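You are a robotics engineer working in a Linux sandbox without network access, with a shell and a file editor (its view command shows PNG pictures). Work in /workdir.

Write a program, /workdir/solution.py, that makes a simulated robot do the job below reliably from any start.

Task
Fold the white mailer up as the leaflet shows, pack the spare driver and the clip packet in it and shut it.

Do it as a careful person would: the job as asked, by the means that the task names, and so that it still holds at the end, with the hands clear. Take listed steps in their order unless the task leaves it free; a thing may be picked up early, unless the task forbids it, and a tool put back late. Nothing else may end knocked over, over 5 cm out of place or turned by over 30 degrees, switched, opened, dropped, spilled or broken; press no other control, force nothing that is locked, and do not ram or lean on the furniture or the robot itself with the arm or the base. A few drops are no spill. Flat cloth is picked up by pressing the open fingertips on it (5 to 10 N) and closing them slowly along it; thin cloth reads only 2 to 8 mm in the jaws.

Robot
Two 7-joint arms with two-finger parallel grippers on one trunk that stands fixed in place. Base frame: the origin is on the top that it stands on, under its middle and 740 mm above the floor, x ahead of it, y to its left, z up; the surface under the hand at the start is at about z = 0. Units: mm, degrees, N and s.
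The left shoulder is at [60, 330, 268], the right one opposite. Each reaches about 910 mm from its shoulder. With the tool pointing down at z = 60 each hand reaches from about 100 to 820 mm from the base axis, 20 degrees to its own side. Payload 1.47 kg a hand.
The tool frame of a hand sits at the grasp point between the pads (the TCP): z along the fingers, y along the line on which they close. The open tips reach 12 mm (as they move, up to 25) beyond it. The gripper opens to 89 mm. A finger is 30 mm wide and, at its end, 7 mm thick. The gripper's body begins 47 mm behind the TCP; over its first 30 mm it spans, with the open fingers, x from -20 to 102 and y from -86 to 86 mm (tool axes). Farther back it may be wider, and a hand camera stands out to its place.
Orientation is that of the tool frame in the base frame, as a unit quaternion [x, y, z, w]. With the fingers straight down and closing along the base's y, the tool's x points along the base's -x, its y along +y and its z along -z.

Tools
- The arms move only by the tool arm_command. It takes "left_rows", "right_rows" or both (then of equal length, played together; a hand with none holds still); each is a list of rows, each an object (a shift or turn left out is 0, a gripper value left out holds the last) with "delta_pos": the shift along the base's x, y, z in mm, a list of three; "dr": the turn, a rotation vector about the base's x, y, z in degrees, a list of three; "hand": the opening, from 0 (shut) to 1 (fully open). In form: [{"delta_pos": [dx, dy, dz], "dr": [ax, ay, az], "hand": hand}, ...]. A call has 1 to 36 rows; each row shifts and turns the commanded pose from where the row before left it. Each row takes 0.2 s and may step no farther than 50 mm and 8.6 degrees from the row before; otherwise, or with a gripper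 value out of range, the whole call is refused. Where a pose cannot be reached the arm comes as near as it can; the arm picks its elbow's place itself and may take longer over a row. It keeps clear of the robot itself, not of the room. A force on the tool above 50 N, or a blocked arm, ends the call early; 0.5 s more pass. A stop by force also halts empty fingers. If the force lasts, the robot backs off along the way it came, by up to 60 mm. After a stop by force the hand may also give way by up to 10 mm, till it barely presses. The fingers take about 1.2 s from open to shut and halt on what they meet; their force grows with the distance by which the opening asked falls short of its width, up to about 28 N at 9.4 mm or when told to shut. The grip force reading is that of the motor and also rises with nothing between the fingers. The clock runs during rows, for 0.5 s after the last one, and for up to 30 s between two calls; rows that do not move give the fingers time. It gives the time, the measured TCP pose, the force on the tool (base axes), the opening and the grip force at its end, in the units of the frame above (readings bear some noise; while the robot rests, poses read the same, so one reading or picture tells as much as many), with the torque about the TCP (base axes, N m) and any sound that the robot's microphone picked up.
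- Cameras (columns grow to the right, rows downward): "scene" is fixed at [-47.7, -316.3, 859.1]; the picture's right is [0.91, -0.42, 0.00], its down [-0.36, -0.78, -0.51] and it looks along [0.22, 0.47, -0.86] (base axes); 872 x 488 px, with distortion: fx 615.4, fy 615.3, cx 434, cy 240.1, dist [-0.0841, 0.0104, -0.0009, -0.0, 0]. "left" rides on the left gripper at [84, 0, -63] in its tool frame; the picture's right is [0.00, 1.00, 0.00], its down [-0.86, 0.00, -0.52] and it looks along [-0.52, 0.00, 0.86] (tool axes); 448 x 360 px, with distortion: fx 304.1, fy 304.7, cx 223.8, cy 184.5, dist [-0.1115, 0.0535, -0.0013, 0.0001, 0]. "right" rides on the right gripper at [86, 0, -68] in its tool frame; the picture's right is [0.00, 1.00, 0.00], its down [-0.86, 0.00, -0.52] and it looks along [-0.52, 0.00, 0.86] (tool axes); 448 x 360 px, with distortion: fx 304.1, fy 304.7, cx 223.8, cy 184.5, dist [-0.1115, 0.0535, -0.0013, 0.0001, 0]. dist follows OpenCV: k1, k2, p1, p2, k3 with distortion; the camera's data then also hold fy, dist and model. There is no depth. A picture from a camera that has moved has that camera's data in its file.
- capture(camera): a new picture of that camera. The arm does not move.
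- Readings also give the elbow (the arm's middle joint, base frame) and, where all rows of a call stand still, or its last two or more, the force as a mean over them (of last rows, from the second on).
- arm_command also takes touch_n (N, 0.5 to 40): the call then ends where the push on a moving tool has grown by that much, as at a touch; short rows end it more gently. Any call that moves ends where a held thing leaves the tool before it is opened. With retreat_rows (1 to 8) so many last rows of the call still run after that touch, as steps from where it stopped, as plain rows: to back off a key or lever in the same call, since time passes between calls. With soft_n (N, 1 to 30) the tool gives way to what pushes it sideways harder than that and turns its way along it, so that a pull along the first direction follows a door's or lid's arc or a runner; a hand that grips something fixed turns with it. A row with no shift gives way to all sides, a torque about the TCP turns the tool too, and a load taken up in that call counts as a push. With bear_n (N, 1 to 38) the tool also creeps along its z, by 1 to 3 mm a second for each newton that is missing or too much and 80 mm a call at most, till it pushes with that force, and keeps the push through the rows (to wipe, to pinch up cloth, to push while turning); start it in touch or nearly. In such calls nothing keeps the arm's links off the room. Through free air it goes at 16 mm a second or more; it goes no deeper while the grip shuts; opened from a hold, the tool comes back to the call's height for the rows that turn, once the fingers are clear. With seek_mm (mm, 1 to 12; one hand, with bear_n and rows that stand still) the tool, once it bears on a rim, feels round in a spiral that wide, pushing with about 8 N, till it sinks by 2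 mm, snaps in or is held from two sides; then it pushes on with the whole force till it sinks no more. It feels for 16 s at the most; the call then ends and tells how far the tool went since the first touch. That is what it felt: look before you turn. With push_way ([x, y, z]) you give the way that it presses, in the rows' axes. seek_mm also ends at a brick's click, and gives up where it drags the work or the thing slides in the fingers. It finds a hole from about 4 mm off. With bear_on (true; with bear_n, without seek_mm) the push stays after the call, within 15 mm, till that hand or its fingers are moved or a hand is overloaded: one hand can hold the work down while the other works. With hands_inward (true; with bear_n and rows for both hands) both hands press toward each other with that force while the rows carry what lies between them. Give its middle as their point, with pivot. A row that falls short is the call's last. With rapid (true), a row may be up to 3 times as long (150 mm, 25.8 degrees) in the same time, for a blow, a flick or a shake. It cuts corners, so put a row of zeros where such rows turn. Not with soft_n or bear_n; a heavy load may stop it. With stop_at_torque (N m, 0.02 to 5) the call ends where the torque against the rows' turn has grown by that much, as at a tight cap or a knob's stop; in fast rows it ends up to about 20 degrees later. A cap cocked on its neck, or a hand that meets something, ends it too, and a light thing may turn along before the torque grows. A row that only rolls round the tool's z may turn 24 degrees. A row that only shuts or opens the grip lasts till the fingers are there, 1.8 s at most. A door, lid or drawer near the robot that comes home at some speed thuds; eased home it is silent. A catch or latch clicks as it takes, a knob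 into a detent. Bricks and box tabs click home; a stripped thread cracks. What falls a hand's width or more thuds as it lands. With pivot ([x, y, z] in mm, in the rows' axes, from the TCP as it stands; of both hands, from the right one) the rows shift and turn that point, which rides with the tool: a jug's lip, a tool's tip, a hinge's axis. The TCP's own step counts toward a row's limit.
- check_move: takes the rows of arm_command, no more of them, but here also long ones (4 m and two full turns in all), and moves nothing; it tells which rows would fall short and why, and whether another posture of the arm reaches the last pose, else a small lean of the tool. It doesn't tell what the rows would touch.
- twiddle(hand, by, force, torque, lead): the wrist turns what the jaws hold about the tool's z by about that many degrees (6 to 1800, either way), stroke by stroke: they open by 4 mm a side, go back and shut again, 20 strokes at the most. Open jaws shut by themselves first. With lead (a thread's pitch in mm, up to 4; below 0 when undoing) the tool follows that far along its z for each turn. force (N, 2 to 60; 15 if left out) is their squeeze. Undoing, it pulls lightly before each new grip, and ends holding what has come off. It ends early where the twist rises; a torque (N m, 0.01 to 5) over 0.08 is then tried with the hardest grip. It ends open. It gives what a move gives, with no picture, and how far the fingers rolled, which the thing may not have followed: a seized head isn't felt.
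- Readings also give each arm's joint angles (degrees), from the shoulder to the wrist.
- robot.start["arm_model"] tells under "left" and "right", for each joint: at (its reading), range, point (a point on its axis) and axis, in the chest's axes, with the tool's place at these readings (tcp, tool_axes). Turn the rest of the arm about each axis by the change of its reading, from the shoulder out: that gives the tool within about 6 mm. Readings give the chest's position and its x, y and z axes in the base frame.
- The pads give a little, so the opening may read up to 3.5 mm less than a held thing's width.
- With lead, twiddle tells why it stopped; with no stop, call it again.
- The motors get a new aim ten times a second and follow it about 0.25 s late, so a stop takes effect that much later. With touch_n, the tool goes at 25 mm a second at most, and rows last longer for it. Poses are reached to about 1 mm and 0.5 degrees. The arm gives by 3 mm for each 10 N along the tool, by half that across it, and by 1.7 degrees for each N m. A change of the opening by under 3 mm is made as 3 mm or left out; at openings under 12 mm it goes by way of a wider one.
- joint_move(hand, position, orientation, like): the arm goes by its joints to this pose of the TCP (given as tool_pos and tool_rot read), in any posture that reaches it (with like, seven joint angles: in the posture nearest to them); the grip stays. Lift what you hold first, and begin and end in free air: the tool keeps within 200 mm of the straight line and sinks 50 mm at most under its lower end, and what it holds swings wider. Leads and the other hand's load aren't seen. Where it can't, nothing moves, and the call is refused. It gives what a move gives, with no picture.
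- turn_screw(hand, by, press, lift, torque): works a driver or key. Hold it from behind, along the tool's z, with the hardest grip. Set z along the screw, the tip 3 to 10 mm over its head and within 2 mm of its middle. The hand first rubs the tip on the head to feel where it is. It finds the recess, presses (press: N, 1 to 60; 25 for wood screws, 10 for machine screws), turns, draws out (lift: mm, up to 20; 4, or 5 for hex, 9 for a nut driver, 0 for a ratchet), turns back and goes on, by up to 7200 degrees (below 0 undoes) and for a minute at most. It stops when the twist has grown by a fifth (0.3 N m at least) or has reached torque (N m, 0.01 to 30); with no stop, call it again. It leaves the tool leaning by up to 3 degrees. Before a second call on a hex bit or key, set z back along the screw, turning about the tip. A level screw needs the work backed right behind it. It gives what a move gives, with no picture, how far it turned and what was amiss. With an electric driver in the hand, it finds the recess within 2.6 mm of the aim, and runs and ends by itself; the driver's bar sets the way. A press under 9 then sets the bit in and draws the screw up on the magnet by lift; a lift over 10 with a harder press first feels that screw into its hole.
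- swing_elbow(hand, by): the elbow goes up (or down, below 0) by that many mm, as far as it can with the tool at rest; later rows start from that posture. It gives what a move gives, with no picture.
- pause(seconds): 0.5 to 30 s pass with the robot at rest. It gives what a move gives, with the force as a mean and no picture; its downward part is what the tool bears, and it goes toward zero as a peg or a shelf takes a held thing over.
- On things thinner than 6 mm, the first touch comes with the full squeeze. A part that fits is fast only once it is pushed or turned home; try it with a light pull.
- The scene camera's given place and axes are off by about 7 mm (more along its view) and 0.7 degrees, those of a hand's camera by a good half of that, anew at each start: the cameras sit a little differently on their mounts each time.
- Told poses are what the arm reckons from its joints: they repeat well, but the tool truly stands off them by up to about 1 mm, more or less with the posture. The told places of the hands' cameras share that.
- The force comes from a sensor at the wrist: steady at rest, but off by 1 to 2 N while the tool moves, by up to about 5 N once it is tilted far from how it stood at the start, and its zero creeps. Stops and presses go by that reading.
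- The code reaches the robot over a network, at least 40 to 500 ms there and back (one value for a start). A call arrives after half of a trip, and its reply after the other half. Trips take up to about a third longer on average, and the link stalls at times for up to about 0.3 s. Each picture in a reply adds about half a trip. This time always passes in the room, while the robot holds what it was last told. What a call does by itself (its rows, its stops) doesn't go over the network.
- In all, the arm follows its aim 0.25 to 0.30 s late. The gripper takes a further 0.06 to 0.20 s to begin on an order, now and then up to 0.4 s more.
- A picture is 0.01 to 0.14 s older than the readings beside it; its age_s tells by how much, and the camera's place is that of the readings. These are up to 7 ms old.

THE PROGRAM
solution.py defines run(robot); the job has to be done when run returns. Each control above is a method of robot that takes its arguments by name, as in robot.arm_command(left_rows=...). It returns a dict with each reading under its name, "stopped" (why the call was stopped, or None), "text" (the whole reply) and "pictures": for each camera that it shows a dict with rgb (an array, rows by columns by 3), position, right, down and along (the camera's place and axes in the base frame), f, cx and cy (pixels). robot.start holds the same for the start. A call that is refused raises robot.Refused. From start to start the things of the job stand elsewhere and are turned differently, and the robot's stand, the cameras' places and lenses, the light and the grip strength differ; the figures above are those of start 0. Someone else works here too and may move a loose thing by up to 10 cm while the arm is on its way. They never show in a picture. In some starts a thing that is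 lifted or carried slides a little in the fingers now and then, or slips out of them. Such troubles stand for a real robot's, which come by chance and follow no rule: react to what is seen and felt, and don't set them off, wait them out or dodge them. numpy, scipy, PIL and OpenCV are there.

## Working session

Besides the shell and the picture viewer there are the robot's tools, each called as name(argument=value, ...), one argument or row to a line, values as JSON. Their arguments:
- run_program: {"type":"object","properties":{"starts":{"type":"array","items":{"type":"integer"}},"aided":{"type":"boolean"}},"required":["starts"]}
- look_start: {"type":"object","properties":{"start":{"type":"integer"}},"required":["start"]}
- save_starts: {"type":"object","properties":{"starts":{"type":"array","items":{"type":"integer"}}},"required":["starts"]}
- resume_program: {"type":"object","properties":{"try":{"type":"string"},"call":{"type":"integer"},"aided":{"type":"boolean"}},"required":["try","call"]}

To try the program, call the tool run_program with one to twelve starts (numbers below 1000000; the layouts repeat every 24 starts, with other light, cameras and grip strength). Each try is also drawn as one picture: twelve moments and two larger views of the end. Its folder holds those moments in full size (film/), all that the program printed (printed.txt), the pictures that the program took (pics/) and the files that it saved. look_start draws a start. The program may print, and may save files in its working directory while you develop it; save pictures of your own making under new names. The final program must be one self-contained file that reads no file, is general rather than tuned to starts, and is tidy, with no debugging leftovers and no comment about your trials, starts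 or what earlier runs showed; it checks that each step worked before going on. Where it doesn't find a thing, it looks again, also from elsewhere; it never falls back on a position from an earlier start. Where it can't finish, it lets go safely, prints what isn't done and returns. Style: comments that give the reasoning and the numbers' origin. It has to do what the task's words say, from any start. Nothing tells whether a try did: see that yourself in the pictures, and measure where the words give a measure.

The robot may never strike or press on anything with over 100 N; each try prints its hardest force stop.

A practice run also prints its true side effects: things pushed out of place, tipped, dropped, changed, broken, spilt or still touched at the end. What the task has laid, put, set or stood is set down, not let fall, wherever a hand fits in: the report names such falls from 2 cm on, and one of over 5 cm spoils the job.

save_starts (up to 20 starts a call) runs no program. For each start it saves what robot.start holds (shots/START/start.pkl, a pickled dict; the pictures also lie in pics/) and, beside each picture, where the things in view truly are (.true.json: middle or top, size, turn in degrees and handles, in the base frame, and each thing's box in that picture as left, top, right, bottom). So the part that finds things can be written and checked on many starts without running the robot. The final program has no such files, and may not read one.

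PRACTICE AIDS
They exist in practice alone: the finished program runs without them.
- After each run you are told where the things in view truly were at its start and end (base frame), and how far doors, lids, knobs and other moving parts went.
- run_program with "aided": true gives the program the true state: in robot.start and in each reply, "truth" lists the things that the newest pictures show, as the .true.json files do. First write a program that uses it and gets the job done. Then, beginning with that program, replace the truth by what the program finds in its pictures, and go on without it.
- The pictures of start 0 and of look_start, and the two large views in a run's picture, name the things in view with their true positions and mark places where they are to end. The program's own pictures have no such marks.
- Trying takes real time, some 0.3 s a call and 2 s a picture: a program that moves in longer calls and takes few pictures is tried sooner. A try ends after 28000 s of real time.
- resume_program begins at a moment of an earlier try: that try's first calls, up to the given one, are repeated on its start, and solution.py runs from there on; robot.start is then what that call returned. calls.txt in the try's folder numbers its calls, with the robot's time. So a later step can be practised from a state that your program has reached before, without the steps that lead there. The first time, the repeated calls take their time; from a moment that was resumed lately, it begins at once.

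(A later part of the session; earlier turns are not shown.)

```bash
cd /workdir && cat core.py
```

```text
import contextlib
import itertools
import re
from collections import namedtuple

import cv2
import numpy as np
from scipy import ndimage
from scipy.optimize import least_squares
from scipy.spatial import ConvexHull
from scipy.spatial.distance import cdist
from scipy.spatial.transform import Rotation

HANDS = ('left', 'right')
OTHER = {'left': 'right', 'right': 'left'}
UP = np.array([0.0, 0.0, 1.0])
OPEN = 89.0             # widest opening of a gripper
ROW_TIME = 0.2
LEVER = 300.0           # mm that weigh as much as one radian when a posture is solved


class Trouble(Exception):
    """A step did not give the result that the next one needs."""


class Stopped(Trouble):
    """The robot ended a motion early."""


# ------------------------------------------------------------------ geometry

def vec(*v):
    return np.array(v, float)


def cos(deg):
    return np.cos(np.radians(deg))


def sin(deg):
    return np.sin(np.radians(deg))


def wrap(deg):
    return (deg + 180) % 360 - 180


def azimuth(v):
    return np.degrees(np.arctan2(v[1], v[0]))


def heading(deg):
    return vec(cos(deg), sin(deg), 0)


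def turn(rotvec):
    """Rotation matrix of a rotation vector in degrees."""
    return cv2.Rodrigues(np.radians(np.asarray(rotvec, float)))[0]


def turn_between(a, b):
    """Rotation vector, in degrees, that takes attitude a to attitude b."""
    return Rotation.from_matrix(b @ a.T).as_rotvec(degrees=True)


def attitude(camera, toward=0, lean=0):
    """Fingers down, the camera on the side of azimuth `camera`, the wrist leaning to azimuth `toward`."""
    return turn(heading(toward + 90) * lean) @ turn(UP * camera) @ np.diag([1.0, -1.0, -1.0])


def fingertip(width, side=0):
    """Tool coordinates of a pad's lower edge (side +-1) or of the point between both (side 0).

    The fingers swing on 55 mm links, so they reach 25 mm past the TCP when nearly shut and 12 mm when open.
    """
    return vec(0, side * width / 2, np.sqrt(55 ** 2 - (width / 2 - 9) ** 2) - 29.9)


class Way(namedtuple('Way', 'point rot width side', defaults=(0, 0))):
    """A waypoint: place of the fingertip named by `side`, attitude and opening of a hand."""

    @property
    def tcp(self):
        return self.point - self.rot @ fingertip(self.width, self.side)

    def by(self, side):
        """The same pose, told by another fingertip."""
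        return Way(self.tcp + self.rot @ fingertip(self.width, side), self.rot, self.width, side)

    def opened(self, width):
        """The same pose with another opening, which moves the fingertips."""
        return Way(self.tcp + self.rot @ fingertip(width), self.rot, width)

    def shifted(self, step):
        return self._replace(point=self.point + step)

    def at_height(self, z):
        return self.shifted(UP * (z - self.point[2]))


class Frame(namedtuple('Frame', 'x y yaw mirror', defaults=(1,))):
    """A frame on the table. With mirror -1 its x runs the other way, so one motion serves both sides."""

    def at(self, x, y, z=0.0):
        return vec(self.x, self.y, z) + heading(self.yaw) * x * self.mirror + heading(self.yaw + 90) * y

    def place(self, points):
        return (points * vec(self.mirror, 1, 1)) @ turn(UP * self.yaw).T + vec(self.x, self.y, 0)

    def local(self, points):
        return (points - vec(self.x, self.y, 0)) @ turn(UP * self.yaw) * vec(self.mirror, 1, 1)

    def bearing(self, deg):
        return self.yaw + (deg if self.mirror > 0 else 180 - deg)

    def moved(self, old, new):
        """This frame, fixed to a thing that has gone from one frame to another."""
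        return Frame(*new.place(old.local(self.at(0, 0)))[:2], self.yaw + new.yaw - old.yaw, self.mirror)

    def side(self, mirror):
        return self._replace(mirror=mirror)

    def way(self, x, y, z, camera, toward=0, lean=0, width=0, pad=None):
        """Waypoint in this frame; `pad` is the azimuth of the finger whose pad is to be at the point."""
        rot = attitude(self.bearing(camera), self.bearing(toward), lean)
        side = 0 if pad is None else np.sign(rot[:, 1] @ heading(self.bearing(pad)))
        return Way(self.at(x, y, z), rot, width, side)


# ------------------------------------------------------------------ the arms

# Which of an arm's balls make up its fixed column, its shoulder, and the parts from the forearm on.
COLUMN, SHOULDER, FOREARM = slice(6), slice(11), slice(20, None)
MOVING = slice(6, None)


class Arm:
    """Kinematics of one arm, to choose postures and to tell beforehand whether a pose has room."""

    def __init__(self, model, chest):
        self.zero = np.array(model['at'])
        self.limits = np.array(model['range'])
        self.points = np.array(model['point']) + chest
        self.axes = np.array(model['axis'])
        self.tcp = np.array(model['tcp']) + chest
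        self.rot = Rotation.from_matrix(np.array(model['tool_axes']).T).as_matrix()
        self.shoulder = self.points[1]

    def forward(self, joints):
        """Points and axes of the joints, place and attitude of the tool."""
        rot, shift, points, axes = np.eye(3), np.zeros(3), [], []
        for point, axis, angle in zip(self.points, self.axes, joints - self.zero):
            points.append(rot @ point + shift)
            axes.append(rot @ axis)
            rot = rot @ turn(axis * angle)
            shift = points[-1] - rot @ point
        return np.array(points), np.array(axes), rot @ self.tcp + shift, rot @ self.rot

    def way(self, joints, width):
        _, _, tcp, rot = self.forward(joints)
        return Way(tcp + rot @ fingertip(width), rot, width)

    def solve(self, way, joints):
        """The joint angles nearest to `joints` that reach a waypoint, or None."""
        for _ in range(25):
            points, axes, tcp, rot = self.forward(joints)
            miss = np.r_[(way.tcp - tcp) / LEVER, np.radians(turn_between(rot, way.rot))]
            if np.abs(miss).max() < 2e-3:
                return joints
            slope = np.c_[np.cross(axes, tcp - points) / LEVER, axes]
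            step = np.degrees(slope @ np.linalg.solve(slope.T @ slope + 1e-4 * np.eye(6), miss))
            joints = np.clip(joints + step * min(1, 25 / np.abs(step).max()), *self.limits.T)
        return None

    def ease(self, joints):
        """1 for a posture well clear of joint limits and singularities, falling to 0 at them."""
        points, axes, tcp, _ = self.forward(joints)
        weakest = np.linalg.svd(np.c_[np.cross(axes, tcp - points) / LEVER, axes])[1][-1]
        return min(1, weakest / 0.22, ((joints[:, None] - self.limits) * (1, -1)).min() / 14)

    def postures(self, ways):
        """Yields ease and joint angles along waypoints: with the elbow up, then swung farther and farther aside."""
        out = azimuth(ways[0].tcp - ways[0].rot[:, 2] * 250 - self.shoulder)
        roll = np.clip(wrap(out - azimuth(ways[0].rot[:, 0])), -160, 160)
        sense = np.sign(self.axes[0][2]) ** np.arange(1, 8)     # the arms count their roll joints oppositely
        for aside in (0, 30, -30, 60, -60):
            joints, path = sense * vec(out + aside, -20 - 0.4 * abs(aside), -aside, 130, 0, 70, roll), []
            for way in ways:
                joints = self.solve(way, joints)
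                if joints is None:
                    break
                path.append(joints)
            else:
                yield min(map(self.ease, path)) * (1 - abs(aside) / 600), path

    def balls(self, joints, width):
        """The arm and its hand as balls (x, y, z, radius), sized from pictures: the links are cranked sideways."""
        points, axes, tcp, rot = self.forward(joints)
        shoulder, elbow, wrist = points[1::2]
        first, second, third = -np.sign(shoulder[1]) * axes[1::2]
        upper = axes[2] * np.sign(axes[2] @ (elbow - shoulder))
        fore = axes[4] * np.sign(axes[4] @ (wrist - elbow))
        head = tcp - rot[:, 2] * 247
        corners = ((shoulder, 5), (shoulder + first * 100, 2), (shoulder + first * 100 + upper * 110, 2),
                   (shoulder + upper * 115, 2), (shoulder + upper * 230, 2), (elbow, 1), (elbow - second * 72, 1),
                   (wrist - fore * 250, 3), (wrist - fore * 150, 2), (wrist - fore * 100 - third * 72, 1),
                   (wrist - third * 78, 2), (wrist + third * 18, 2), (head, 2), (tcp - rot[:, 2] * 125, 3))
        chain = [shoulder * vec(1, 1, 0)]
        for corner, count in corners:
            chain += list(chain[-1] + (corner - chain[-1]) * np.arange(1, count + 1)[:, None] / count)
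        radii = np.r_[65, np.linspace(48, 42, len(chain) - 1)]
        return np.vstack([np.c_[chain, radii], hand_balls(Way(tcp + rot @ fingertip(width), rot, width))])


def hand_balls(way):
    """Fingers, knuckles, body and camera of a gripper as balls, sized from its drawing and its pictures."""
    half = way.width / 2
    rows = [(x, s * y, back, r) for s in (-1, 1) for x, y, back, r in (
        (-9, half + 3, 7, 7), (9, half + 3, 7, 7), (0, half + 4, 28, 16), (0, half + 18, 52, 16),
        (0, 38 + 0.85 * half, 68, 13), (0, 28, 92, 25), (0, 25, 122, 32))]
    rows += [(52, 0, 142, 16), (90, 0, 108, 26), (-40, 0, 124, 21), (-40, 0, 144, 21)]
    rows = np.array(rows)
    return np.c_[way.by(0).point + (rows[:, :3] * vec(1, 1, -1)) @ way.rot.T, rows[:, 3]]


# The camera mast between the arms, with its foot and the bracket over it.
MAST = np.array([(0, 0, 20, 52), (0, 0, 60, 45), (35, 0, 110, 33), (-25, 0, 110, 35), (-85, 0, 110, 40),
                 *[(0, 0, z, 22) for z in range(140, 750, 20)]], float)


def gap(a, b):
    """Least distance between two sets of balls."""
    return (cdist(a[:, :3], b[:, :3]) - a[:, 3:] - b[:, 3]).min()


class Body:
    """Moves the hands along waypoints and keeps the latest readings."""

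    def __init__(self, robot):
        self.robot = robot
        self.reading = robot.start
        self.clicks = 0
        chest = np.array(robot.start['chest position'])
        self.arm = {h: Arm(robot.start['arm_model'][h], chest) for h in HANDS}
        self.aim = {h: self.measured(h) for h in HANDS}     # where the hands are meant to be
        self.told = dict(self.aim)                          # where the robot counts its rows from

    def measured(self, hand):
        rot = Rotation.from_quat(self.reading[hand + '_tool_rot']).as_matrix()
        width = self.width(hand)
        return Way(self.reading[hand + '_tool_pos'] + rot @ fingertip(width), rot, width)

    def width(self, hand):
        return float(np.clip(self.reading[hand + '_grip_width'], 0, OPEN))

    def force(self, hand):
        return np.array(self.reading[hand + '_contact_force'])

    def joints(self, hand):
        return np.array(self.reading[hand + '_joint angles'])

    def balls(self, hand):
        return self.arm[hand].balls(self.joints(hand), self.width(hand))

    def call(self, control, **arguments):
        try:
            self.reading = control(**arguments)
        except self.robot.Refused as refusal:
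            raise Trouble(str(refusal)) from refusal
        self.clicks += 'click' in self.reading['text']

    def halt(self):
        """After any stop the robot counts on from the measured poses of both hands."""
        self.aim = {h: self.measured(h).opened(self.aim[h].width) for h in HANDS}
        self.told = dict(self.aim)
        raise Stopped(self.reading['stopped'] or 'a pose is out of reach')

    def move(self, paths, speed=150, spin=40, **options):
        """Play the waypoints of one or both hands together, at `speed` mm/s and `spin` degrees/s at most."""
        poses = {h: [self.aim[h]] for h in HANDS}
        for i in range(max(map(len, paths.values()))):
            legs, count = {}, 1
            for h in HANDS:
                end = paths[h][min(i, len(paths[h]) - 1)] if h in paths else self.aim[h]
                begin = poses[h][-1].by(end.side)
                legs[h] = begin, end, turn_between(begin.rot, end.rot)
                seconds = max(np.linalg.norm(end.point - begin.point) / speed,
                              np.linalg.norm(legs[h][2]) / spin, abs(end.width - begin.width) / 40)
                count = max(count, int(np.ceil(seconds / ROW_TIME - 1e-6)))
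            for h, (begin, end, twist) in legs.items():
                poses[h] += [Way(begin.point + (end.point - begin.point) * t, turn(twist * t) @ begin.rot,
                                 begin.width + (end.width - begin.width) * t, end.side)
                             for t in np.arange(1, count + 1) / count]
        self.play({h: p[1:] for h, p in poses.items()}, options)

    def play(self, poses, options):
        done, total, restarts = 0, len(poses['left']), 0
        while done < total:
            rows = {h: self.rows(self.told[h], poses[h][done:done + 36]) for h in HANDS}
            busy = [h for h in HANDS if any(rows[h])] or HANDS[:1]
            still = {'delta_pos': [0, 0, 0]}
            self.call(self.robot.arm_command, **options,
                      **{h + '_rows': [row or still for row in rows[h]] for h in busy})
            text = self.reading['text']
            stop = re.search(r'stopped in row (\d+)', text)
            done += int(stop.group(1)) if stop else len(rows['left'])
            self.aim = {h: poses[h][done - 1] for h in HANDS}
            self.told = dict(self.aim)
            if not self.reading['stopped'] and 'out of reach' not in text:
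                continue
            restarts += 1
            if 'left the tool' not in text or restarts > 5:
                self.halt()
            # That is also reported when a flap merely slides off a finger, so go on; the steps check their results.
            self.told = {h: self.measured(h) for h in HANDS}
            done -= 1

    @staticmethod
    def rows(last, poses):
        rows = []
        for pose in poses:
            step, twist, row = pose.tcp - last.tcp, turn_between(last.rot, pose.rot), {}
            if max(np.abs(step).max(), np.abs(twist).max()) > 1e-6:
                row.update(delta_pos=step.tolist(), dr=twist.tolist())
            if abs(pose.width - last.width) > 1e-6:
                row['hand'] = float(np.clip(pose.width / OPEN, 0, 1))
            rows.append(row)
            last = pose
        return rows

    def go(self, hand, *ways, **options):
        self.move({hand: ways}, **options)

    def grip(self, hand, width):
        """Open or shut the fingers where the hand stands; gives the opening that they came to."""
        self.call(self.robot.arm_command, **{hand + '_rows': [{'hand': width / OPEN}]})
        if self.reading['stopped']:
            self.told = {h: self.measured(h) for h in HANDS}
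        for book in (self.aim, self.told):
            book[hand] = book[hand].opened(width)
        return self.width(hand)

    def wait(self, seconds):
        self.call(self.robot.pause, seconds=seconds)

    def touches(self, hand, way, newtons):
        """Go slowly toward a waypoint until something is met; tells whether that happened."""
        try:
            self.go(hand, way, speed=15, touch_n=newtons)
        except Stopped:
            return True
        return False

    def push(self, hand, direction, newtons, limit, free):
        """Advance until the hand pushes that hard, `limit` mm at most; `free` is its force reading in free air.

        Arm and fingers give by about 1 mm for every 2 to 3 N, so steps of a third of the lack don't overshoot.
        """
        gone = 0
        while True:
            lack = newtons - (free - self.force(hand)) @ direction
            if lack < 0.15 * newtons or gone >= limit:
                return lack < 0.15 * newtons
            step = np.clip(lack / 2.8, 1, 7)
            self.go(hand, self.aim[hand].shifted(direction * step), speed=35)
            gone += step

    def press(self, hand, load, free, rounds=3):
        """In touch with something, bring the force that the hand exerts near the vector `load`.

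        The arm yields slantwise to a push, so that a plain step in one direction builds up force across it too.
        """
        for _ in range(rounds):
            lack = load - (free - self.force(hand))
            if np.linalg.norm(lack) < 2:
                break
            self.go(hand, self.aim[hand].shifted(np.clip(lack / 3, -4, 4)))
        return free - self.force(hand)

    def swing(self, hand, way, joints):
        """Go by the joints, in free air, which also undoes the drift of the elbow."""
        self.call(self.robot.joint_move, hand=hand, position=way.tcp.tolist(), like=joints.tolist(),
                  orientation=Rotation.from_matrix(way.rot).as_quat().tolist())
        self.aim[hand] = self.told[hand] = way.opened(self.aim[hand].width)
        if self.reading['stopped']:
            self.halt()
```

```bash
cd /workdir && cat scene.py plan.py; cat dbg.py mk.sh all.sh pl.py p.py lg.py q.py ed.py
```

```text
# ------------------------------------------------------------------ the scene

HIGH = 270              # fingertips travel at this height: over the leaflet (265) and the raised lid (215)
LEAFLET_SLOPE = 54      # the leaflet is a sheet of 420 x 328 mm that leans back from 96 mm before its middle
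AMPLE = 12              # clearance that is safe, since the things are placed to about 3 mm
ARM_LEVERS = vec(7, 8, 6, 7, 4, 5, 2)       # mm that the hand goes, at most, for one degree of each joint

Posture = namedtuple('Posture', 'room joints swept')


def as_balls(points, radius=0.0):
    return np.c_[points, np.full(len(points), radius)]


def parked(hand):
    return Way(vec(320, 330 if hand == 'left' else -330, HIGH + 20), attitude(0), OPEN)


def approach(way, high=HIGH):
    """From the travelling height straight down to a waypoint."""
    return [way.at_height(z) for z in np.linspace(max(high, way.point[2]), way.point[2], 3)]


def choose(options, what, ample=0.7):
    """Of (room, choice) pairs in the order of preference, the first with ample room, else the roomiest."""
    most, best = 0.25, None
    for room, choice in options:
        if room > most:
            most, best = room, choice
        if most > ample:
            break
    if best is None:
        raise Trouble(f'there is no room to {what}')
    return best


class Scene:
    """Where the things are, as the hands' cameras last saw them, and how much room they leave the arms."""

    def __init__(self, body):
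        self.body = body
        self.cameras = {h: Camera() for h in HANDS}
        self.mailer = Card(mailer_panels())
        self.leaflet = Card({'sheet': panel(None, (0, -96), 90, *symmetric((210, -96), (210, 232)))},
                            sheet=LEAFLET_SLOPE)
        self.items = [Item('spare driver', (74, 36, 22), (0.10, 0.35)), Item('clip packet', (62, 42, 17), (0.33, 9))]
        self.table = None       # lines that bound it: unit normals and offsets
        self.idle = {h: arm.balls(next(arm.postures([parked(h)]))[1][0], OPEN) for h, arm in body.arm.items()}

    def view(self, hand):
        picture = self.body.robot.capture(camera=hand)['pictures'][hand]
        return View(picture, self.cameras[hand], np.vstack([MAST, *map(self.body.balls, HANDS)]))

    def survey(self, views, central):
        """Find everything in views from all round; the flat blank serves to calibrate the cameras."""
        mailer, leaflet = self.mailer, self.leaflet
        mailer.search(central, np.arange(-120, 420, 12), np.arange(-360, 361, 12), np.arange(0, 360, 6))
        if mailer.fit(views, cameras=list(self.cameras.values())) < 0.6:
            self.cameras = {h: Camera() for h in HANDS}
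            raise Trouble('the mailer was not found')
        points, out, _ = mailer.edges(mailer.frame, mailer.angles)
        beside = (points + 14 * out)[mailer.marks.cut]
        for camera in self.cameras.values():
            camera.table_tint += np.nanpercentile(
                [view.sample(view.tint, view.project(beside)) for view in views if view.camera is camera], 30)
        views = [View(view.picture, view.camera, view.robot_balls) for view in views]
        self.outline_table(views)
        ahead = [view for view in views if view.axes[0, 2] > -0.2]
        leaflet.search(ahead, np.arange(250, 700, 20), np.arange(-600, 601, 20), np.arange(-135, -44, 6))
        if leaflet.fit(views) < 0.45:
            leaflet.frame = None        # not on the part of the table where the hands will work
        for item in self.items:
            self.spot(item, views)

    def outline_table(self, views):
        """The table is convex: take the hull of the wide brown patches round the mailer."""
        grid = np.stack(np.meshgrid(np.arange(-600.0, 800, 10), np.arange(-900.0, 900, 10), [0.0]), axis=-1)[:, :, 0]
        brown = np.zeros(grid.shape[:2], bool)
        for view in views:
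            tint = view.sample(cv2.blur(view.tint, (5, 5)), view.project(grid))
            brown |= ndimage.binary_opening(view.shows(grid) & (tint < 0.04), np.ones((5, 5)))
        patches = ndimage.label(brown)[0]
        near = np.linalg.norm(self.mailer.frame.local(grid), axis=-1) < 350
        self.table = ConvexHull(grid[np.isin(patches, patches[brown & near])][:, :2]).equations

    def spot(self, item, views):
        """Look for an item in these views; tells whether it was found."""
        cards = [card for card in (self.mailer, self.leaflet) if card.frame]
        sightings = [sighting for view in views
                     for sighting in item.sightings(view, np.any([card.cover(view) for card in cards], axis=0))
                     if sighting[0] < 2.2 and self.table_margin(sighting[1].at(0, 0)) > -20]
        if sightings:
            _, item.frame, item.size = min(sightings, key=lambda sighting: sighting[0])
            item.doubted = False
        return bool(sightings)

    def track(self, views, creases):
        """Measure the mailer anew, searching round its last place if it isn't there; tells whether it was found."""
        mailer = self.mailer
        last, angles = mailer.frame, mailer.angles
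        if mailer.fit(views, creases) > 0.6:
            return True
        steps = np.arange(-120, 121, 10)
        mailer.angles = angles
        mailer.search(views, last.x + steps, last.y + steps, last.yaw + np.arange(-40, 41, 4))
        if mailer.fit(views, creases) > 0.6:
            return True
        mailer.frame, mailer.angles = last, angles
        return False

    def table_margin(self, points):
        return -(points[..., :2] @ self.table[:, :2].T + self.table[:, 2]).max()

    def leaflet_gap(self, balls):
        if self.leaflet.frame is None:
            return np.inf
        x, y, z = self.leaflet.frame.local(balls[:, :3]).T
        sheet = z * cos(LEAFLET_SLOPE) - (y + 96) * sin(LEAFLET_SLOPE)
        return (np.max([np.abs(x) - 210, y - 97, z - 265, sheet], axis=0) - balls[:, 3]).min()

    def mailer_balls(self, frame=None, **angles):
        return as_balls(self.mailer.edges(frame or self.mailer.frame, {**self.mailer.angles, **angles})[0][::2])

    def item_balls(self, but=None):
        return [item.balls() for item in self.items if item.frame and item is not but]

    def clearance(self, balls, obstacles):
        """Least distance of an arm from its own shoulder, the leaflet and other obstacles."""
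        return min(gap(balls[SHOULDER], balls[FOREARM]), gap(balls[MOVING], obstacles), self.leaflet_gap(balls))

    def posture(self, hand, ways, obstacles):
        """The freest posture along waypoints: its room, from 0 (none) to 1, its joint angles and the balls it sweeps."""
        arm, best = self.body.arm[hand], Posture(-np.inf, None, None)
        for ease, path in arm.postures(ways):
            swept = [arm.balls(joints, way.width) for joints, way in zip(path, ways)]
            clear = min(self.clearance(balls, obstacles) for balls in swept) / AMPLE
            room = ease * min(1, clear) if clear > 0 else clear + ease - 1
            if room > best.room:
                best = Posture(room, path[0], swept)
            if room > 0.85:
                break
        return best

    def room(self, hand, ways, *obstacles):
        """The same for a motion that is only planned; most are ruled out quickly by the gripper alone."""
        obstacles = np.vstack([MAST, self.idle[OTHER[hand]][COLUMN], *obstacles])
        gripper = np.vstack([hand_balls(way) for way in ways])
        if min(gap(gripper, obstacles), gap(gripper, self.idle[hand][COLUMN]), self.leaflet_gap(gripper)) < 2:
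            return Posture(0, None, None)
        return self.posture(hand, ways, obstacles)

    def swings_clear(self, hand, start, end, obstacles, margin):
        """Whether an arm clears everything by `margin` on the straight way between two postures.

        The robot goes that way only if the tool stays within 200 mm of a straight line and sinks 50 mm at most.
        """
        arm = self.body.arm[hand]
        path = np.linspace(start, end, int(np.abs(end - start) @ ARM_LEVERS / 40) + 3)
        tools = np.array([arm.forward(joints)[2] for joints in path])
        line = np.linspace(tools[0], tools[-1], 20)
        return (cdist(tools, line).min(axis=1).max() < 190 and tools[:, 2].min() > line[:, 2].min() - 40
                and all(self.clearance(arm.balls(joints, self.body.width(hand)), obstacles) >= margin
                        for joints in path))

    def swing_route(self, hand, start, end, obstacles, tries):
        """Postures to swing through: the end alone, or after one of `tries` that are drawn ever farther afield."""
        arm, chance = self.body.arm[hand], np.random.default_rng(0)

        def clearance(joints):
            return self.clearance(arm.balls(joints, self.body.width(hand)), obstacles)

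        margin = min(2 * AMPLE, clearance(start), clearance(end)) - 4
        if self.swings_clear(hand, start, end, obstacles, margin):
            return [end]
        for spread in np.linspace(8, 45, tries):
            via = start + (end - start) * chance.random(7) + chance.normal(0, spread, 7)
            if (arm.ease(via) > 0.3 and clearance(via) > margin
                    and all(self.swings_clear(hand, via, other, obstacles, margin) for other in (start, end))):
                return [via, end]
        return None


# ------------------------------------------------------------------ choosing places

# The mailer is folded at `work`. Flat, it is too long for that place, so its back wall is raised at `staging`,
# with the hand of side `holder` on its floor.
Plan = namedtuple('Plan', 'work staging holder')
BEST_PLACE = Frame(305, 0, -90)     # far enough out for both arms to point down, front wall toward the robot


def room_for_both(scene, side, ways, hold):
    """Room for the hand of one side on its waypoints while the other hand is at `hold`."""
    room, _, swept = scene.room(SIDE_HAND[-side], [hold])
    return room > 0.25 and min(room, scene.room(SIDE_HAND[side], [ways[0].at_height(HIGH), *ways], *swept).room)


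def room_to_fold(scene, work):
    """Room at the poses in which the hands come nearest to the leaflet, each other or their limits."""
    flaps = work.place(np.array([(-220, 0, 0), (220, 0, 0), (0, -120, 0), (0, 60, 0)]))
    room = min(scene.table_margin(flaps), scene.leaflet_gap(scene.mailer_balls(work, back=56))) / AMPLE
    near = leaflet_side(scene, work)
    for side in (near, -near):
        box = work.side(side)
        ears = ear_ways(box, 79 if side == near else 60)
        pry = edge_way(hinge_frame(box, ('inner', 1), camera=-90), 73, 0)
        pin, clamp = pin_way(work.side(-side)), clamp_ways(work.side(-side))[1]
        motions = [([*ears[0][::2], *ears[1][3::2]], pin), ([pry, *roll_ways(box)[4::3]], clamp),
                   (wing_ways(box)[::3], clamp), ([tuck_way(box, 0, 0), tuck_way(box, -25, 78)], clamp)]
        for ways, hold in motions[:3 if side == near else 4]:
            if room > 0.25:
                room = min(room, room_for_both(scene, side, ways, hold))
    return room


def leaflet_side(scene, work):
    return 1 if scene.leaflet.frame and work.local(scene.leaflet.frame.at(0, 0))[0] > 0 else -1


def room_to_raise(scene, box, work):
    """Room to raise the back wall, with the hand of the side of `box` holding the blank."""
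    ways = raising_ways(box, work)
    return min(room_for_both(scene, -box.mirror, ways[:-2], floor_way(box)),
               room_for_both(scene, -box.mirror, ways[-3:], pin_way(work.side(box.mirror))),
               scene.leaflet_gap(scene.mailer_balls(box.side(1), tuck=40)) / AMPLE)


def room_at_front(scene, box):
    """The same for the front wall."""
    pry = edge_way(hinge_frame(box, 'front', -32, -90), WALL + 8, 0)
    return min(room_for_both(scene, -box.mirror, [pry], hold) for hold in (brace_way(box), pin_way(box)))


def plans(scene):
    """Room and plan, from the best place outward. Folding is always tight, so it needs only 0.65 of the room."""
    for x, y, yaw in sorted(itertools.product((-20, -10, 0, 20, 45, 70), range(-240, 241, 40), range(-60, 61, 10)),
                            key=lambda step: np.abs(step) @ (1.5, 1, 3)):
        work = Frame(BEST_PLACE.x + x, y, BEST_PLACE.yaw + yaw)
        folding, near = room_to_fold(scene, work) / 0.65, leaflet_side(scene, work)
        if folding > 0.4 and max(room_at_front(scene, work.side(side)) for side in SIDE_HAND) > 0.4:
            for back, aside, holder in itertools.product((150, 170, 190, 120), (0, 50), (-near, near)):
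                box = Frame(*work.at(-aside * near, -back)[:2], work.yaw, holder)
                yield min(folding, room_to_raise(scene, box, work)), Plan(work, box.side(1), holder)


def plan_route(scene, goal):
    """Frames on the way of the flat blank: straight, or sideways first if it would brush the leaflet."""
    start = scene.mailer.frame
    steps = vec(goal.x - start.x, goal.y - start.y, wrap(goal.yaw - start.yaw))
    routes = [[Frame(*(start[:3] + steps * t - vec(bend * 4 * t * (1 - t), 0, 0))) for t in np.arange(1, 7) / 6]
              for bend in (0, 30, 60, 90)]
    gaps = [min(scene.leaflet_gap(scene.mailer_balls(frame)) for frame in route) for route in routes]
    return routes[np.argmax(np.minimum(gaps, 10))]


def short_routes(route):
    """The route and its first parts, ending up to 40 mm nearer, where the flat tuck flap is clear of the leaflet."""
    step = -heading(route[-1].yaw + 90) * 40 / len(route)
    nearer = [Frame(*(frame[:3] + step * (index + 1))) for index, frame in enumerate(route)]
    return nearer, nearer[:-1], nearer[:-2], nearer[:-3]


def holders(scene, hand, hinge, handle, swept):
    """Ways to hold the blank down in line with a flap while the other arm, which sweeps `swept`, picks that up."""
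    for aside, lean, behind, toward, flip in itertools.product(
            (0, 20, -20, 40, -40), (22, 0, 32), handle.behind, range(0, 360, 30), (0, 180)):
        way = over(hinge.way(-behind, aside, 0, toward + flip, toward, lean), CARD)
        yield scene.room(hand, approach(way), *swept, *scene.item_balls()).room, way


def drawing_ways(mailer, flap, hinge, route):
    """The main poses of the hand that picks up a flap and draws the blank along a route."""
    length, angle = HANDLES[flap].length, mailer.angles[flap]
    ways = straddle_ways(hinge, length, angle)[1:]
    if angle < FLAT:
        ways[:-1] = edge_way(hinge, length + 8, 0), ways[0]
    return ways + [carried(ways[-1], mailer.frame, frame) for frame in route]


def grips_on_blank(scene, whole_route):
    """Flap, hand, frame on the crease, holder and route with which the blank can be picked up and drawn."""
    mailer = scene.mailer
    for flap, handle in HANDLES.items():
        routes = [whole_route] if flap == 'tuck' or mailer.angles['tuck'] >= FLAT else short_routes(whole_route)
        for route, along, side, camera in itertools.product(routes, handle.offsets, SIDE_HAND, (90, -90)):
< truncated lines 287-292 >
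...r, scene.idle[OTHER[hand]], *scene.item_balls())
            if room > 0.25:
                for holding, holder in holders(scene, OTHER[hand], hinge, handle, swept[:-len(route)]):
                    yield min(room, holding), (flap, hand, hinge, holder, route)
                    if holding >= room:
                        break


def room_to_grip(scene, item, hand, way, *obstacles):
    wide = way.opened(min(OPEN, way.width + 30))
    return scene.room(hand, approach(wide), scene.idle[OTHER[hand]], *scene.item_balls(item), *obstacles).room


def packing_grips(scene, item, frame, work):
    """Hand and camera side with which an item that lies at `frame` can be taken for packing."""
    box = scene.mailer_balls(work, back=90, front=90)
    for hand, camera in itertools.product(HANDS[::1 if frame.y > 0 else -1], (0, 180)):
        yield room_to_grip(scene, item, hand, item_way(frame, item.size, camera), box), (hand, camera)


def is_aside(scene, item, point, work, route):
    """Whether an item there is clear of the blank on its route and of the fingers round the work place."""
    radius = np.linalg.norm(item.size[:2]) / 2
    x, y, _ = work.local(point)
    return (max(abs(x) - 250, abs(y + 25) - 125) > radius + 5
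            and all(gap(as_balls([point], radius), scene.mailer_balls(frame)) > 10 for frame in route))


def moves_aside(scene, item, work, route):
    """Hand, grip and new frame that bring an item out of the way, to where it can be taken for packing."""
    places = [vec(x, y, 0) for x in range(140, 560, 20) for y in range(-700, 701, 20)]
    places = [p for p in places if scene.table_margin(p) > 50 and scene.leaflet_gap(as_balls([p])) > 60
              and min(np.linalg.norm((p - arm.shoulder)[:2]) for arm in scene.body.arm.values()) > 250
              and all(gap(as_balls([p]), balls) > 75 for balls in scene.item_balls(item))
              and is_aside(scene, item, p, work, route)]
    places.sort(key=lambda p: np.linalg.norm(p - item.frame.at(0, 0)))
    for lean, camera, hand in itertools.product((14, 0, 28, -14, -28, 40, -40), (0, 180, 90, -90), HANDS):
        way = item_way(item.frame, item.size, camera, lean)
        taking = room_to_grip(scene, item, hand, way, scene.mailer_balls())
        if taking < 0.25:
            continue
        for place, yaw in itertools.product(places[:40:4], range(0, 360, 45)):
            frame = Frame(*place[:2], yaw)
            room = min(taking, room_to_grip(scene, item, hand, carried(way, item.frame, frame), scene.mailer_balls()))
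            if room > 0.25 and any(packing > 0.7 for packing, _ in packing_grips(scene, item, frame, work)):
                yield room, (hand, way, frame)
                if room == taking:
                    break


def viewpoints(scene, target):
    """Hands and poses from which a point on the table is seen 20 degrees off the vertical, between the fingers."""
    for camera, hand in itertools.product((0, 90, -90, 45, -45, 180), HANDS[::1 if target[1] > 0 else -1]):
        way = Way(target + heading(camera) * 50 + UP * (HIGH + 20), attitude(camera), OPEN)
        if scene.room(hand, [way], scene.idle[OTHER[hand]]).room > 0.6:
            yield hand, way


# ---- development helpers
import pickle as _pickle, sys as _sys, time as _time, traceback as _tb
_T0 = _time.time()
TRUTH, SHOWN, LOG, LOOKS = {}, {}, [], []
np.set_printoptions(precision=1, suppress=True, linewidth=200)
NAMES = {'front': 'front wall', 'back': 'back wall', 'lid': 'lid', 'tuck': 'tuck flap'}
for _s, _h in SIDE_HAND.items():
    NAMES.update({(a, _s): f'{_h} {b}' for a, b in (('front ear',) * 2, ('back ear',) * 2, ('wing', 'lid wing'), ('outer', 'outer wall'), ('rim', 'wall top'), ('inner', 'inner wall'))})
_ab = lambda n: ''.join(x[0] for x in n.split())


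def true_frame(name='white mailer'):
    t = TRUTH[name]
    return Frame(t['centre'][0], t['centre'][1], t['yaw'])


def snapshot():
    return {n: t['now'] if 'now' in t else (*t['centre'], t['yaw'], t.get('tilt', 0)) for n, t in TRUTH.items() if n != 'inside'}


class Spy:
    def __init__(s, robot):
        s.robot = robot; s.start = robot.start; s.Refused = robot.Refused; s.sim = type(robot).__name__ == 'Sim'; s.calls = 0; s.note(robot.start)
    def note(s, r):
        s.fresh = set()
        for t in r.get('truth', []):
            n = t['name'].replace('white mailer ', ''); TRUTH[n] = t; s.fresh.add(n)
        return r
    def __getattr__(s, name):
        def call(**kw):
            r = s.note(getattr(s.robot, name)(**kw)); s.calls += 1
            extra = ' '.join(l[:200] for l in r.get('text', '').split('\n') if l and not l.startswith(('time', 'left_', 'right_', 'chest', 'left joints', 'right joints'))) if name != 'capture' else ''
            where = [f for f in _tb.extract_stack() if f.name not in ('call', 'play', 'move', 'go', 'run', '<module>', '<lambda>', 'wrapped', '_run_code', '_run_module_as_main', '<genexpr>', '_track')]
            LOG.append(dict(n=s.calls, name=name, where='/'.join(f.name for f in where), extra=extra, truth=snapshot(), fresh=s.fresh, aim={h: tuple(JOB.body.aim[h].point) for h in HANDS},
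                            r={k: v for k, v in r.items() if k.startswith(('time', 'left_', 'right_'))}))
            return r
        return call


def state():
    if 'white mailer' not in TRUTH: return f"#{JOB.body.robot.calls} {JOB.body.reading['time']:.0f}s"
    m = TRUTH['white mailer']
    return ' '.join([f"#{JOB.body.robot.calls} {JOB.body.reading['time']:.0f}s ({m['centre'][0]:.0f} {m['centre'][1]:.0f} {m['yaw']:.0f}{' t%d' % m['tilt'] if m['tilt'] else ''})",
                     *[f"{_ab(n)}={t['now']:.0f}" for n, t in sorted(TRUTH.items()) if abs(t.get('now', 0) - SHOWN.get(n, 0)) > 2.5 and not SHOWN.update({n: t['now']})]])


def save():
    _pickle.dump(dict(log=LOG, looks=LOOKS, marks=MARKS), open(LOGFILE, 'wb'))


MARKS = []
LOGFILE = 'log.pkl'
_view, _plain_track, _steps, _init, _run = Scene.view, Scene.track, Job.steps, Job.__init__, run


def _logged_view(self, hand):
    v = _view(self, hand); v.index = len(LOOKS)
    LOOKS.append(dict(n=self.body.robot.calls, hand=hand, pic={**v.picture, 'rgb': cv2.imencode('.png', np.asarray(v.picture['rgb'], np.uint8))[1]}, balls=v.robot_balls, error=v.camera.error.copy(), tint=v.camera.table_tint,
                      truth=snapshot(), fresh=self.body.robot.fresh, where=LOG[-1]['where'], frame=self.mailer.frame and tuple(self.mailer.frame), angles=dict(self.mailer.angles)))
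    return v


def _track(self, views, creases):
    ok = _plain_track(self, views, creases); m = self.mailer
    LOOKS[views[-1].index].update(creases=creases, ok=ok, got=(tuple(m.frame), dict(m.angles)), views=[v.index for v in views])
    if TRUE_TRACK and m.angles['back'] > 10:
        m.frame = true_frame(); m.angles.update({c: TRUTH[NAMES[c]]['now'] for c in creases if NAMES[c] in self.body.robot.fresh}); return True
    return ok


def memory(job):
    s = job.scene
    return dict(cams={h: (c.error.tolist(), float(c.table_tint)) for h, c in s.cameras.items()}, frame=tuple(map(float, s.mailer.frame)), angles={k: float(v) for k, v in s.mailer.angles.items()},
                leaflet=s.leaflet.frame and tuple(map(float, s.leaflet.frame)), table=s.table.tolist(), items=[(i.frame and tuple(map(float, i.frame)), i.size.tolist()) for i in s.items],
                plan=(tuple(map(float, job.plan.work)), tuple(map(float, job.plan.staging)), job.plan.holder), near=job.near, holds={h: v.name for h, v in job.holds.items()})


def recall(job, m):
    s = job.scene
    for h, (e, t) in m['cams'].items(): s.cameras[h].error = np.array(e); s.cameras[h].table_tint = t
    s.mailer.frame = Frame(*m['frame'][:3]); s.mailer.angles = m['angles']; s.leaflet.frame = m['leaflet'] and Frame(*m['leaflet'][:3]); s.table = np.array(m['table'])
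    for i, (f, z) in zip(s.items, m['items']): i.frame = f and Frame(*f[:3]); i.size = np.array(z)
    job.plan = Plan(Frame(*m['plan'][0][:3]), Frame(*m['plan'][1][:3]), m['plan'][2]); job.near = m['near']; job.let_go()


def _logged_steps(self):
    def wrap_step(index, name, step):
        def wrapped():
            try: step(); MARKS.append((index + 1, self.body.robot.calls, memory(self)))
            finally:
                print(index, state(), *([f'plan {np.array(self.plan.work[:3])} {np.array(self.plan.staging[:3])} {self.plan.holder} {self.near}'] if index == 0 and self.plan else [])); save()
                if self.body.robot.sim: print('      ', self.body.robot.robot.report()); self.body.robot.robot.draw(name)
        return name, wrapped
    return [wrap_step(i, *s) for i, s in enumerate(_steps(self))][FIRST:LAST]


def _spied_init(self, robot):
    global JOB
    JOB = self; _init(self, Spy(robot))
    if MEMORY: recall(self, MEMORY)


def print(*a, _p=print): _p(*(a[:1] if a[0] == 'Not done:' else a))


def run(robot):
    try: _run(robot)
    finally:
        JOB.body.robot.capture(camera='scene'); print('end', state(), round(_time.time() - _T0)); save()


Scene.view, Scene.track, Job.steps, Job.__init__ = _logged_view, _track, _logged_steps, _spied_init
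TRUE_TRACK, FIRST, LAST, MEMORY = False, 0, None, None
#!/bin/bash
# mk.sh final | mk.sh 'python line' ...
cat core.py vision.py scene.py ways.py plan.py hands.py job.py > solution.py
[ "$1" = final ] && exit
cat dbg.py >> solution.py; for l in "$@"; do echo "$l" >> solution.py; done
#!/bin/bash
# all.sh "layouts" args...
export OMP_NUM_THREADS=1 OPENBLAS_NUM_THREADS=1; L=$1; shift
echo $L | tr ' ' '\n' | xargs -P2 -I{} sh -c "python3 t.py {} $* > /tmp/o{} 2>&1"
exec(open('p.py').read())
for k in map(int,sys.argv[1:]):
    S=mkscene(k); SC.clear(); t=time.time(); o=[]
    try:
        P=plan_places(S); o+=[fr(P.work),fr(P.staging),P.holder]; route=plan_route(S,P.staging); both=route+[Frame(*(np.array(P.staging[:3])*.5+np.array(P.work[:3])*.5))]
        for it in S.items:
            if is_aside(S,it,it.frame.at(0,0),P.work,both) and any(r>.4 for r,_ in packing_grips(S,it,it.frame,P.work)): o.append('stay'); continue
            h,w,F=choose(moves_aside(S,it,P.work,both),it.name); it.frame=F; o+=[h[0]+'%.0f/%.0f'%(np.degrees(np.arccos(-w.rot[2,2])),w.width)+fr(F)]
        for i in range(3):
            f,h,hg,hw,rt=choose(grips_on_blank(S,plan_route(S,P.staging)),'blank'); L=S.mailer.frame.local; o+=['|',f,h[0],L(hg.at(0,0))[:1].round(),hg.mirror,L(hw.point)[:2].round(),'%.0f'%np.degrees(np.arccos(-hw.rot[2,2]))]; S.mailer.frame=rt[-1]
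            if f=='tuck': break
            o.append(fr(rt[-1])); S.mailer.angles[f]=50
    except Trouble as e: o.append(e)
    print(k,*o,SC,round(time.time()-t))
import pickle,sys,time,sim
for f in 'core vision scene ways plan'.split(): exec(compile(open(f+'.py').read(),f+'.py','exec'))
np.set_printoptions(precision=1,suppress=True,linewidth=200)
class R: start=pickle.load(open('shots/0/start.pkl','rb'))
def mkscene(k):
    T=sim.layout(k); S=Scene(Body(R)); g=lambda n:Frame(*T[n]['centre'][:2],T[n]['yaw']) if n in T else None
    S.mailer.frame=g('white mailer'); S.leaflet.frame=g('leaflet')
    for it in S.items: it.frame=g(it.name)
    x0,x1,y0,y1=sim.table(k); S.table=np.array([[-1,0,x0],[1,0,-x1],[0,-1,y0],[0,1,-y1]],float); return S
_choose=choose
def choose(o,w,a=.7):
    global LAST; L=[]; c=_choose((L.append(x[0]) or x for x in o),w,a); LAST=max(L); SC.append(round(float(LAST),2)); return c
SC=[]
fr=lambda F:'(%.0f,%.0f,%.0f)'%F[:3]
def detail(S,hand,ways,tag,*obs):
    arm=S.body.arm[hand]; e,path=max(arm.postures(ways),key=lambda x:x[0],default=(0,None))
    if not path: print(tag,hand,'no path'); return
    B=[arm.balls(q,w.width) for q,w in zip(path,ways)]
    print(tag,hand[0],'ease',[int(100*arm.ease(q)) for q in path],'col %.0f mast %.0f leaf %.0f'%(min(gap(b[SHOULDER],b[FOREARM]) for b in B),min(gap(b[6:],MAST) for b in B),min(S.leaflet_gap(b) for b in B)),[round(min(gap(b[6:],o) for b in B)) for o in obs],path[int(np.argmin([arm.ease(q) for q in path]))].round())
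    return np.vstack(B)
def fold(S,work,sides=(1,-1)):
  for side in sides:
    box = work.side(side)
    ears = ear_ways(box, 79 if side == leaflet_side(S, work) else 60)
    pry = edge_way(hinge_frame(box, ('inner', 1), camera=-90), 73, 0)
    for tag,ways in zip('ear side wing front'.split(),([*ears[0][::2], *ears[1][3::2]], [pry, *roll_ways(box)[4::3]], wing_ways(box)[::3],[edge_way(hinge_frame(box.side(-side), 'front', -32, -90), 71, 0)])):
        detail(S,SIDE_HAND[side],[ways[0].at_height(HIGH), *ways],tag)
def rais(S,box):
    hinge = hinge_frame(box, 'tuck', 30)
    ways = straddle_ways(hinge, TUCK,40)
    ways = [ways[0].at_height(HIGH), *ways[1::2], *[lifted(ways[-1], hinge, WALL + LID, a) for a in (45, 88)]]
    sw=detail(S,SIDE_HAND[-box.mirror],ways,'raise'); detail(S,SIDE_HAND[box.mirror],[floor_way(box)],'floor',sw)
plan_places=lambda S:choose(plans(S),'plan')
"""lg.py RUN[/START] from:to[:step] [hands] : compact listing of a try's log"""
import sys,glob,pickle,os
from core import *
def load(r):
    if r.startswith('m'): return pickle.load(open(f'/tmp/log{r[1:]}.pkl','rb'))
    a=r.split('/'); return pickle.load(open(glob.glob(f"runs/{a[0]}_start{a[1] if a[1:] else '*'}/log.pkl")[0],'rb'))
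ab=lambda n:''.join(x[0] for x in n.split())
def listing(D,sl,hands='lr'):
    last={n:np.array(v) for n,v in D['log'][max(0,(sl.start or 0)-1)]['truth'].items()} if sl.start else {}; w0=None; f=lambda v:' '.join('%.0f'%x for x in v).replace('-0','0')
    for e in D['log'][sl]:
        T=e['truth']; m=T['white mailer']; F=Frame(m[0],m[1],m[3]); r=e['r']; o=[e['n']]; w='/'.join(e['where'].split('/')[-2:])
        if 'left_tool_pos' not in r: print(e['n'],'picture'); continue
        if w!=w0: o.append(w); w0=w
        for h in HANDS:
            p=np.array(r[h+'_tool_pos'])+Rotation.from_quat(r[h+'_tool_rot']).as_matrix()@fingertip(max(0,r[h+'_grip_width']))
            if h[0] in hands and p[2]<240: o.append(f"{h[0].upper()}({f(F.local(p))})f({f(F.local(r[h+'_contact_force']+F.at(0,0)))})w{r[h+'_grip_width']:.0f}")
        for n,v in T.items():
            if np.abs(np.array(v)-last.get(n,0)).max()>1.5: last[n]=np.array(v); o.append(f"{ab(n)}={f(np.ravel(v))}")
        print(*o,e['extra'][:200])
if __name__=='__main__':
    a=[int(x) if x else None for x in sys.argv[2].split(':')]
    if a[0] and a[0]>0: a[0]-=1
    listing(load(sys.argv[1]),slice(*a),*sys.argv[3:])
exec(open('p.py').read())
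from lg import load
B=Body(R)
def st(e):
    B.reading=e['r']; m=e['truth']['white mailer']; return Frame(m[0],m[1],m[3])
def nearest(a,b):
    d=cdist(a[:,:3],b[:,:3])-a[:,3:]-b[:,3]; i,j=np.unravel_index(d.argmin(),d.shape); return round(d.min()),int(i),int(j)
def sub(f,a,b,n=1):
    s=open(f).read(); assert s.count(a)==n,(f,s.count(a),a[:60]); open(f,'w').write(s.replace(a,b))
def between(f,a,b,new):
    s=open(f).read(); assert s.count(a)==1,(f,s.count(a),a); i=s.index(a); j=s.index(b,i+1) if b else len(s); open(f,'w').write(s[:i]+new+s[j:])
```

```bash
cd /workdir && grep -n "^def " old/ops_proven.py | tr '\n' ' '; sed -n '/^def pry/,/^def [a-z_]*(/p' old/ops_proven.py | head -60
```

```text
14:def travel(b, hand, way, *more, high=HIGH): 23:def rise(b, hand, high=HIGH): 28:def over(way, z): 34:def hold(b, hand, way, newtons, brace=0): 43:def flap_way(hinge, out, z, lean=7, width=40): 47:def edge_way(hinge, out, z): 51:def pry(b, hand, hinge, length, load=14): 76:def take_flap(b, hand, hinge, length): 83:def hinge_frame(box, x, y, out, camera): 90:def carried(way, old, new): 96:def raise_back(b, box, work): 113:def pin_side(b, box): 117:def crease_back(b, box, flat): 131:def park(b, hand): 136:def pry_front(b, box): 146:def crease_front(b, box): 158:def fold_ears(b, box): 175:def swung(way, pivot, rotvec): 180:def draw_wall(b, box, s): 190:def stand_walls(b, box): 202:def raise_side(b, box): 213:def side_way(box, x, y, z, width=0, out=0, forward=18, pad=None): 219:def roll_side(b, box): 229:def latch_side(b, box): 243:def leave_side(b, box): 248:def clamp_side(b, box): 255:def fold_wing(b, box): 267:def unclamp_side(b, box): 273:def lid_point(box, x, lid, tuck, along, off=0): 280:def bend_tuck(b, box): 291:def close_lid(b, box): 310:def pack(b, box, item, size, x):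 def pry(b, hand, hinge, length, load=14):
    inward = -heading(hinge.bearing(0))
    travel(b, hand, edge_way(hinge, length + 8, 10))
    free = b.force(hand)
    b.go(hand, edge_way(hinge, length + 8, 1), speed=40)
    b.push(hand, -UP, 2.5, 8, free)
    pad = lambda: hinge.local(b.measured(hand).point) - vec(6.5, 0, 0)
    table = pad()[2]
    b.go(hand, edge_way(hinge, length + 8, table + 0.1), edge_way(hinge, length - 1, table + 0.1), speed=30)
    if not b.push(hand, inward, load * 0.45, 12, free):
        raise Trouble('edge not felt')
    if b.press(hand, inward * load - UP, free) @ inward < load * 0.6:
        raise Trouble('flap slipped')
    x, y, z = hinge.local(b.aim[hand].point) - vec(6.5, 0, 0)
    crease = pad()[0] - length
    across = heading(hinge.bearing(90)) * y
    b.go(hand, *[edge_way(hinge, crease + (x - crease) * cos(a), z + (x - crease) * sin(a)).shifted(across) for a in range(10, 61, 10)], speed=60)
    held = np.linalg.norm(b.force(hand) - free) > load * 0.25
    show(b, f'pried {crease:.1f}', draw={})
    b.go(hand, edge_way(hinge, crease + length * 0.75, length * 0.8), edge_way(hinge, crease + length + 8, length * 0.6), speed=60)
    if not held:
        raise Trouble('flap slipped')
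    return Frame(*hinge.at(crease, 0)[:2], hinge.yaw, hinge.mirror)


def take_flap(b, hand, hinge, length):
def pry_front(b, box):
    hand, helper = SIDE_HAND[-box.mirror], SIDE_HAND[box.mirror]
    hinge = hinge_frame(box, -32, -HALF_WIDTH, -90, 180)
    park(b, hand)
    hold(b, helper, box.way(-30, 6, 0, 5, 30, 16), 28, heading(box.bearing(-90)) * 6)
    show(b, 'hold', draw={})
    hinge = pry(b, hand, hinge, WALL)
    show(b, 'let go', draw={})


def crease_front(b, box):
```

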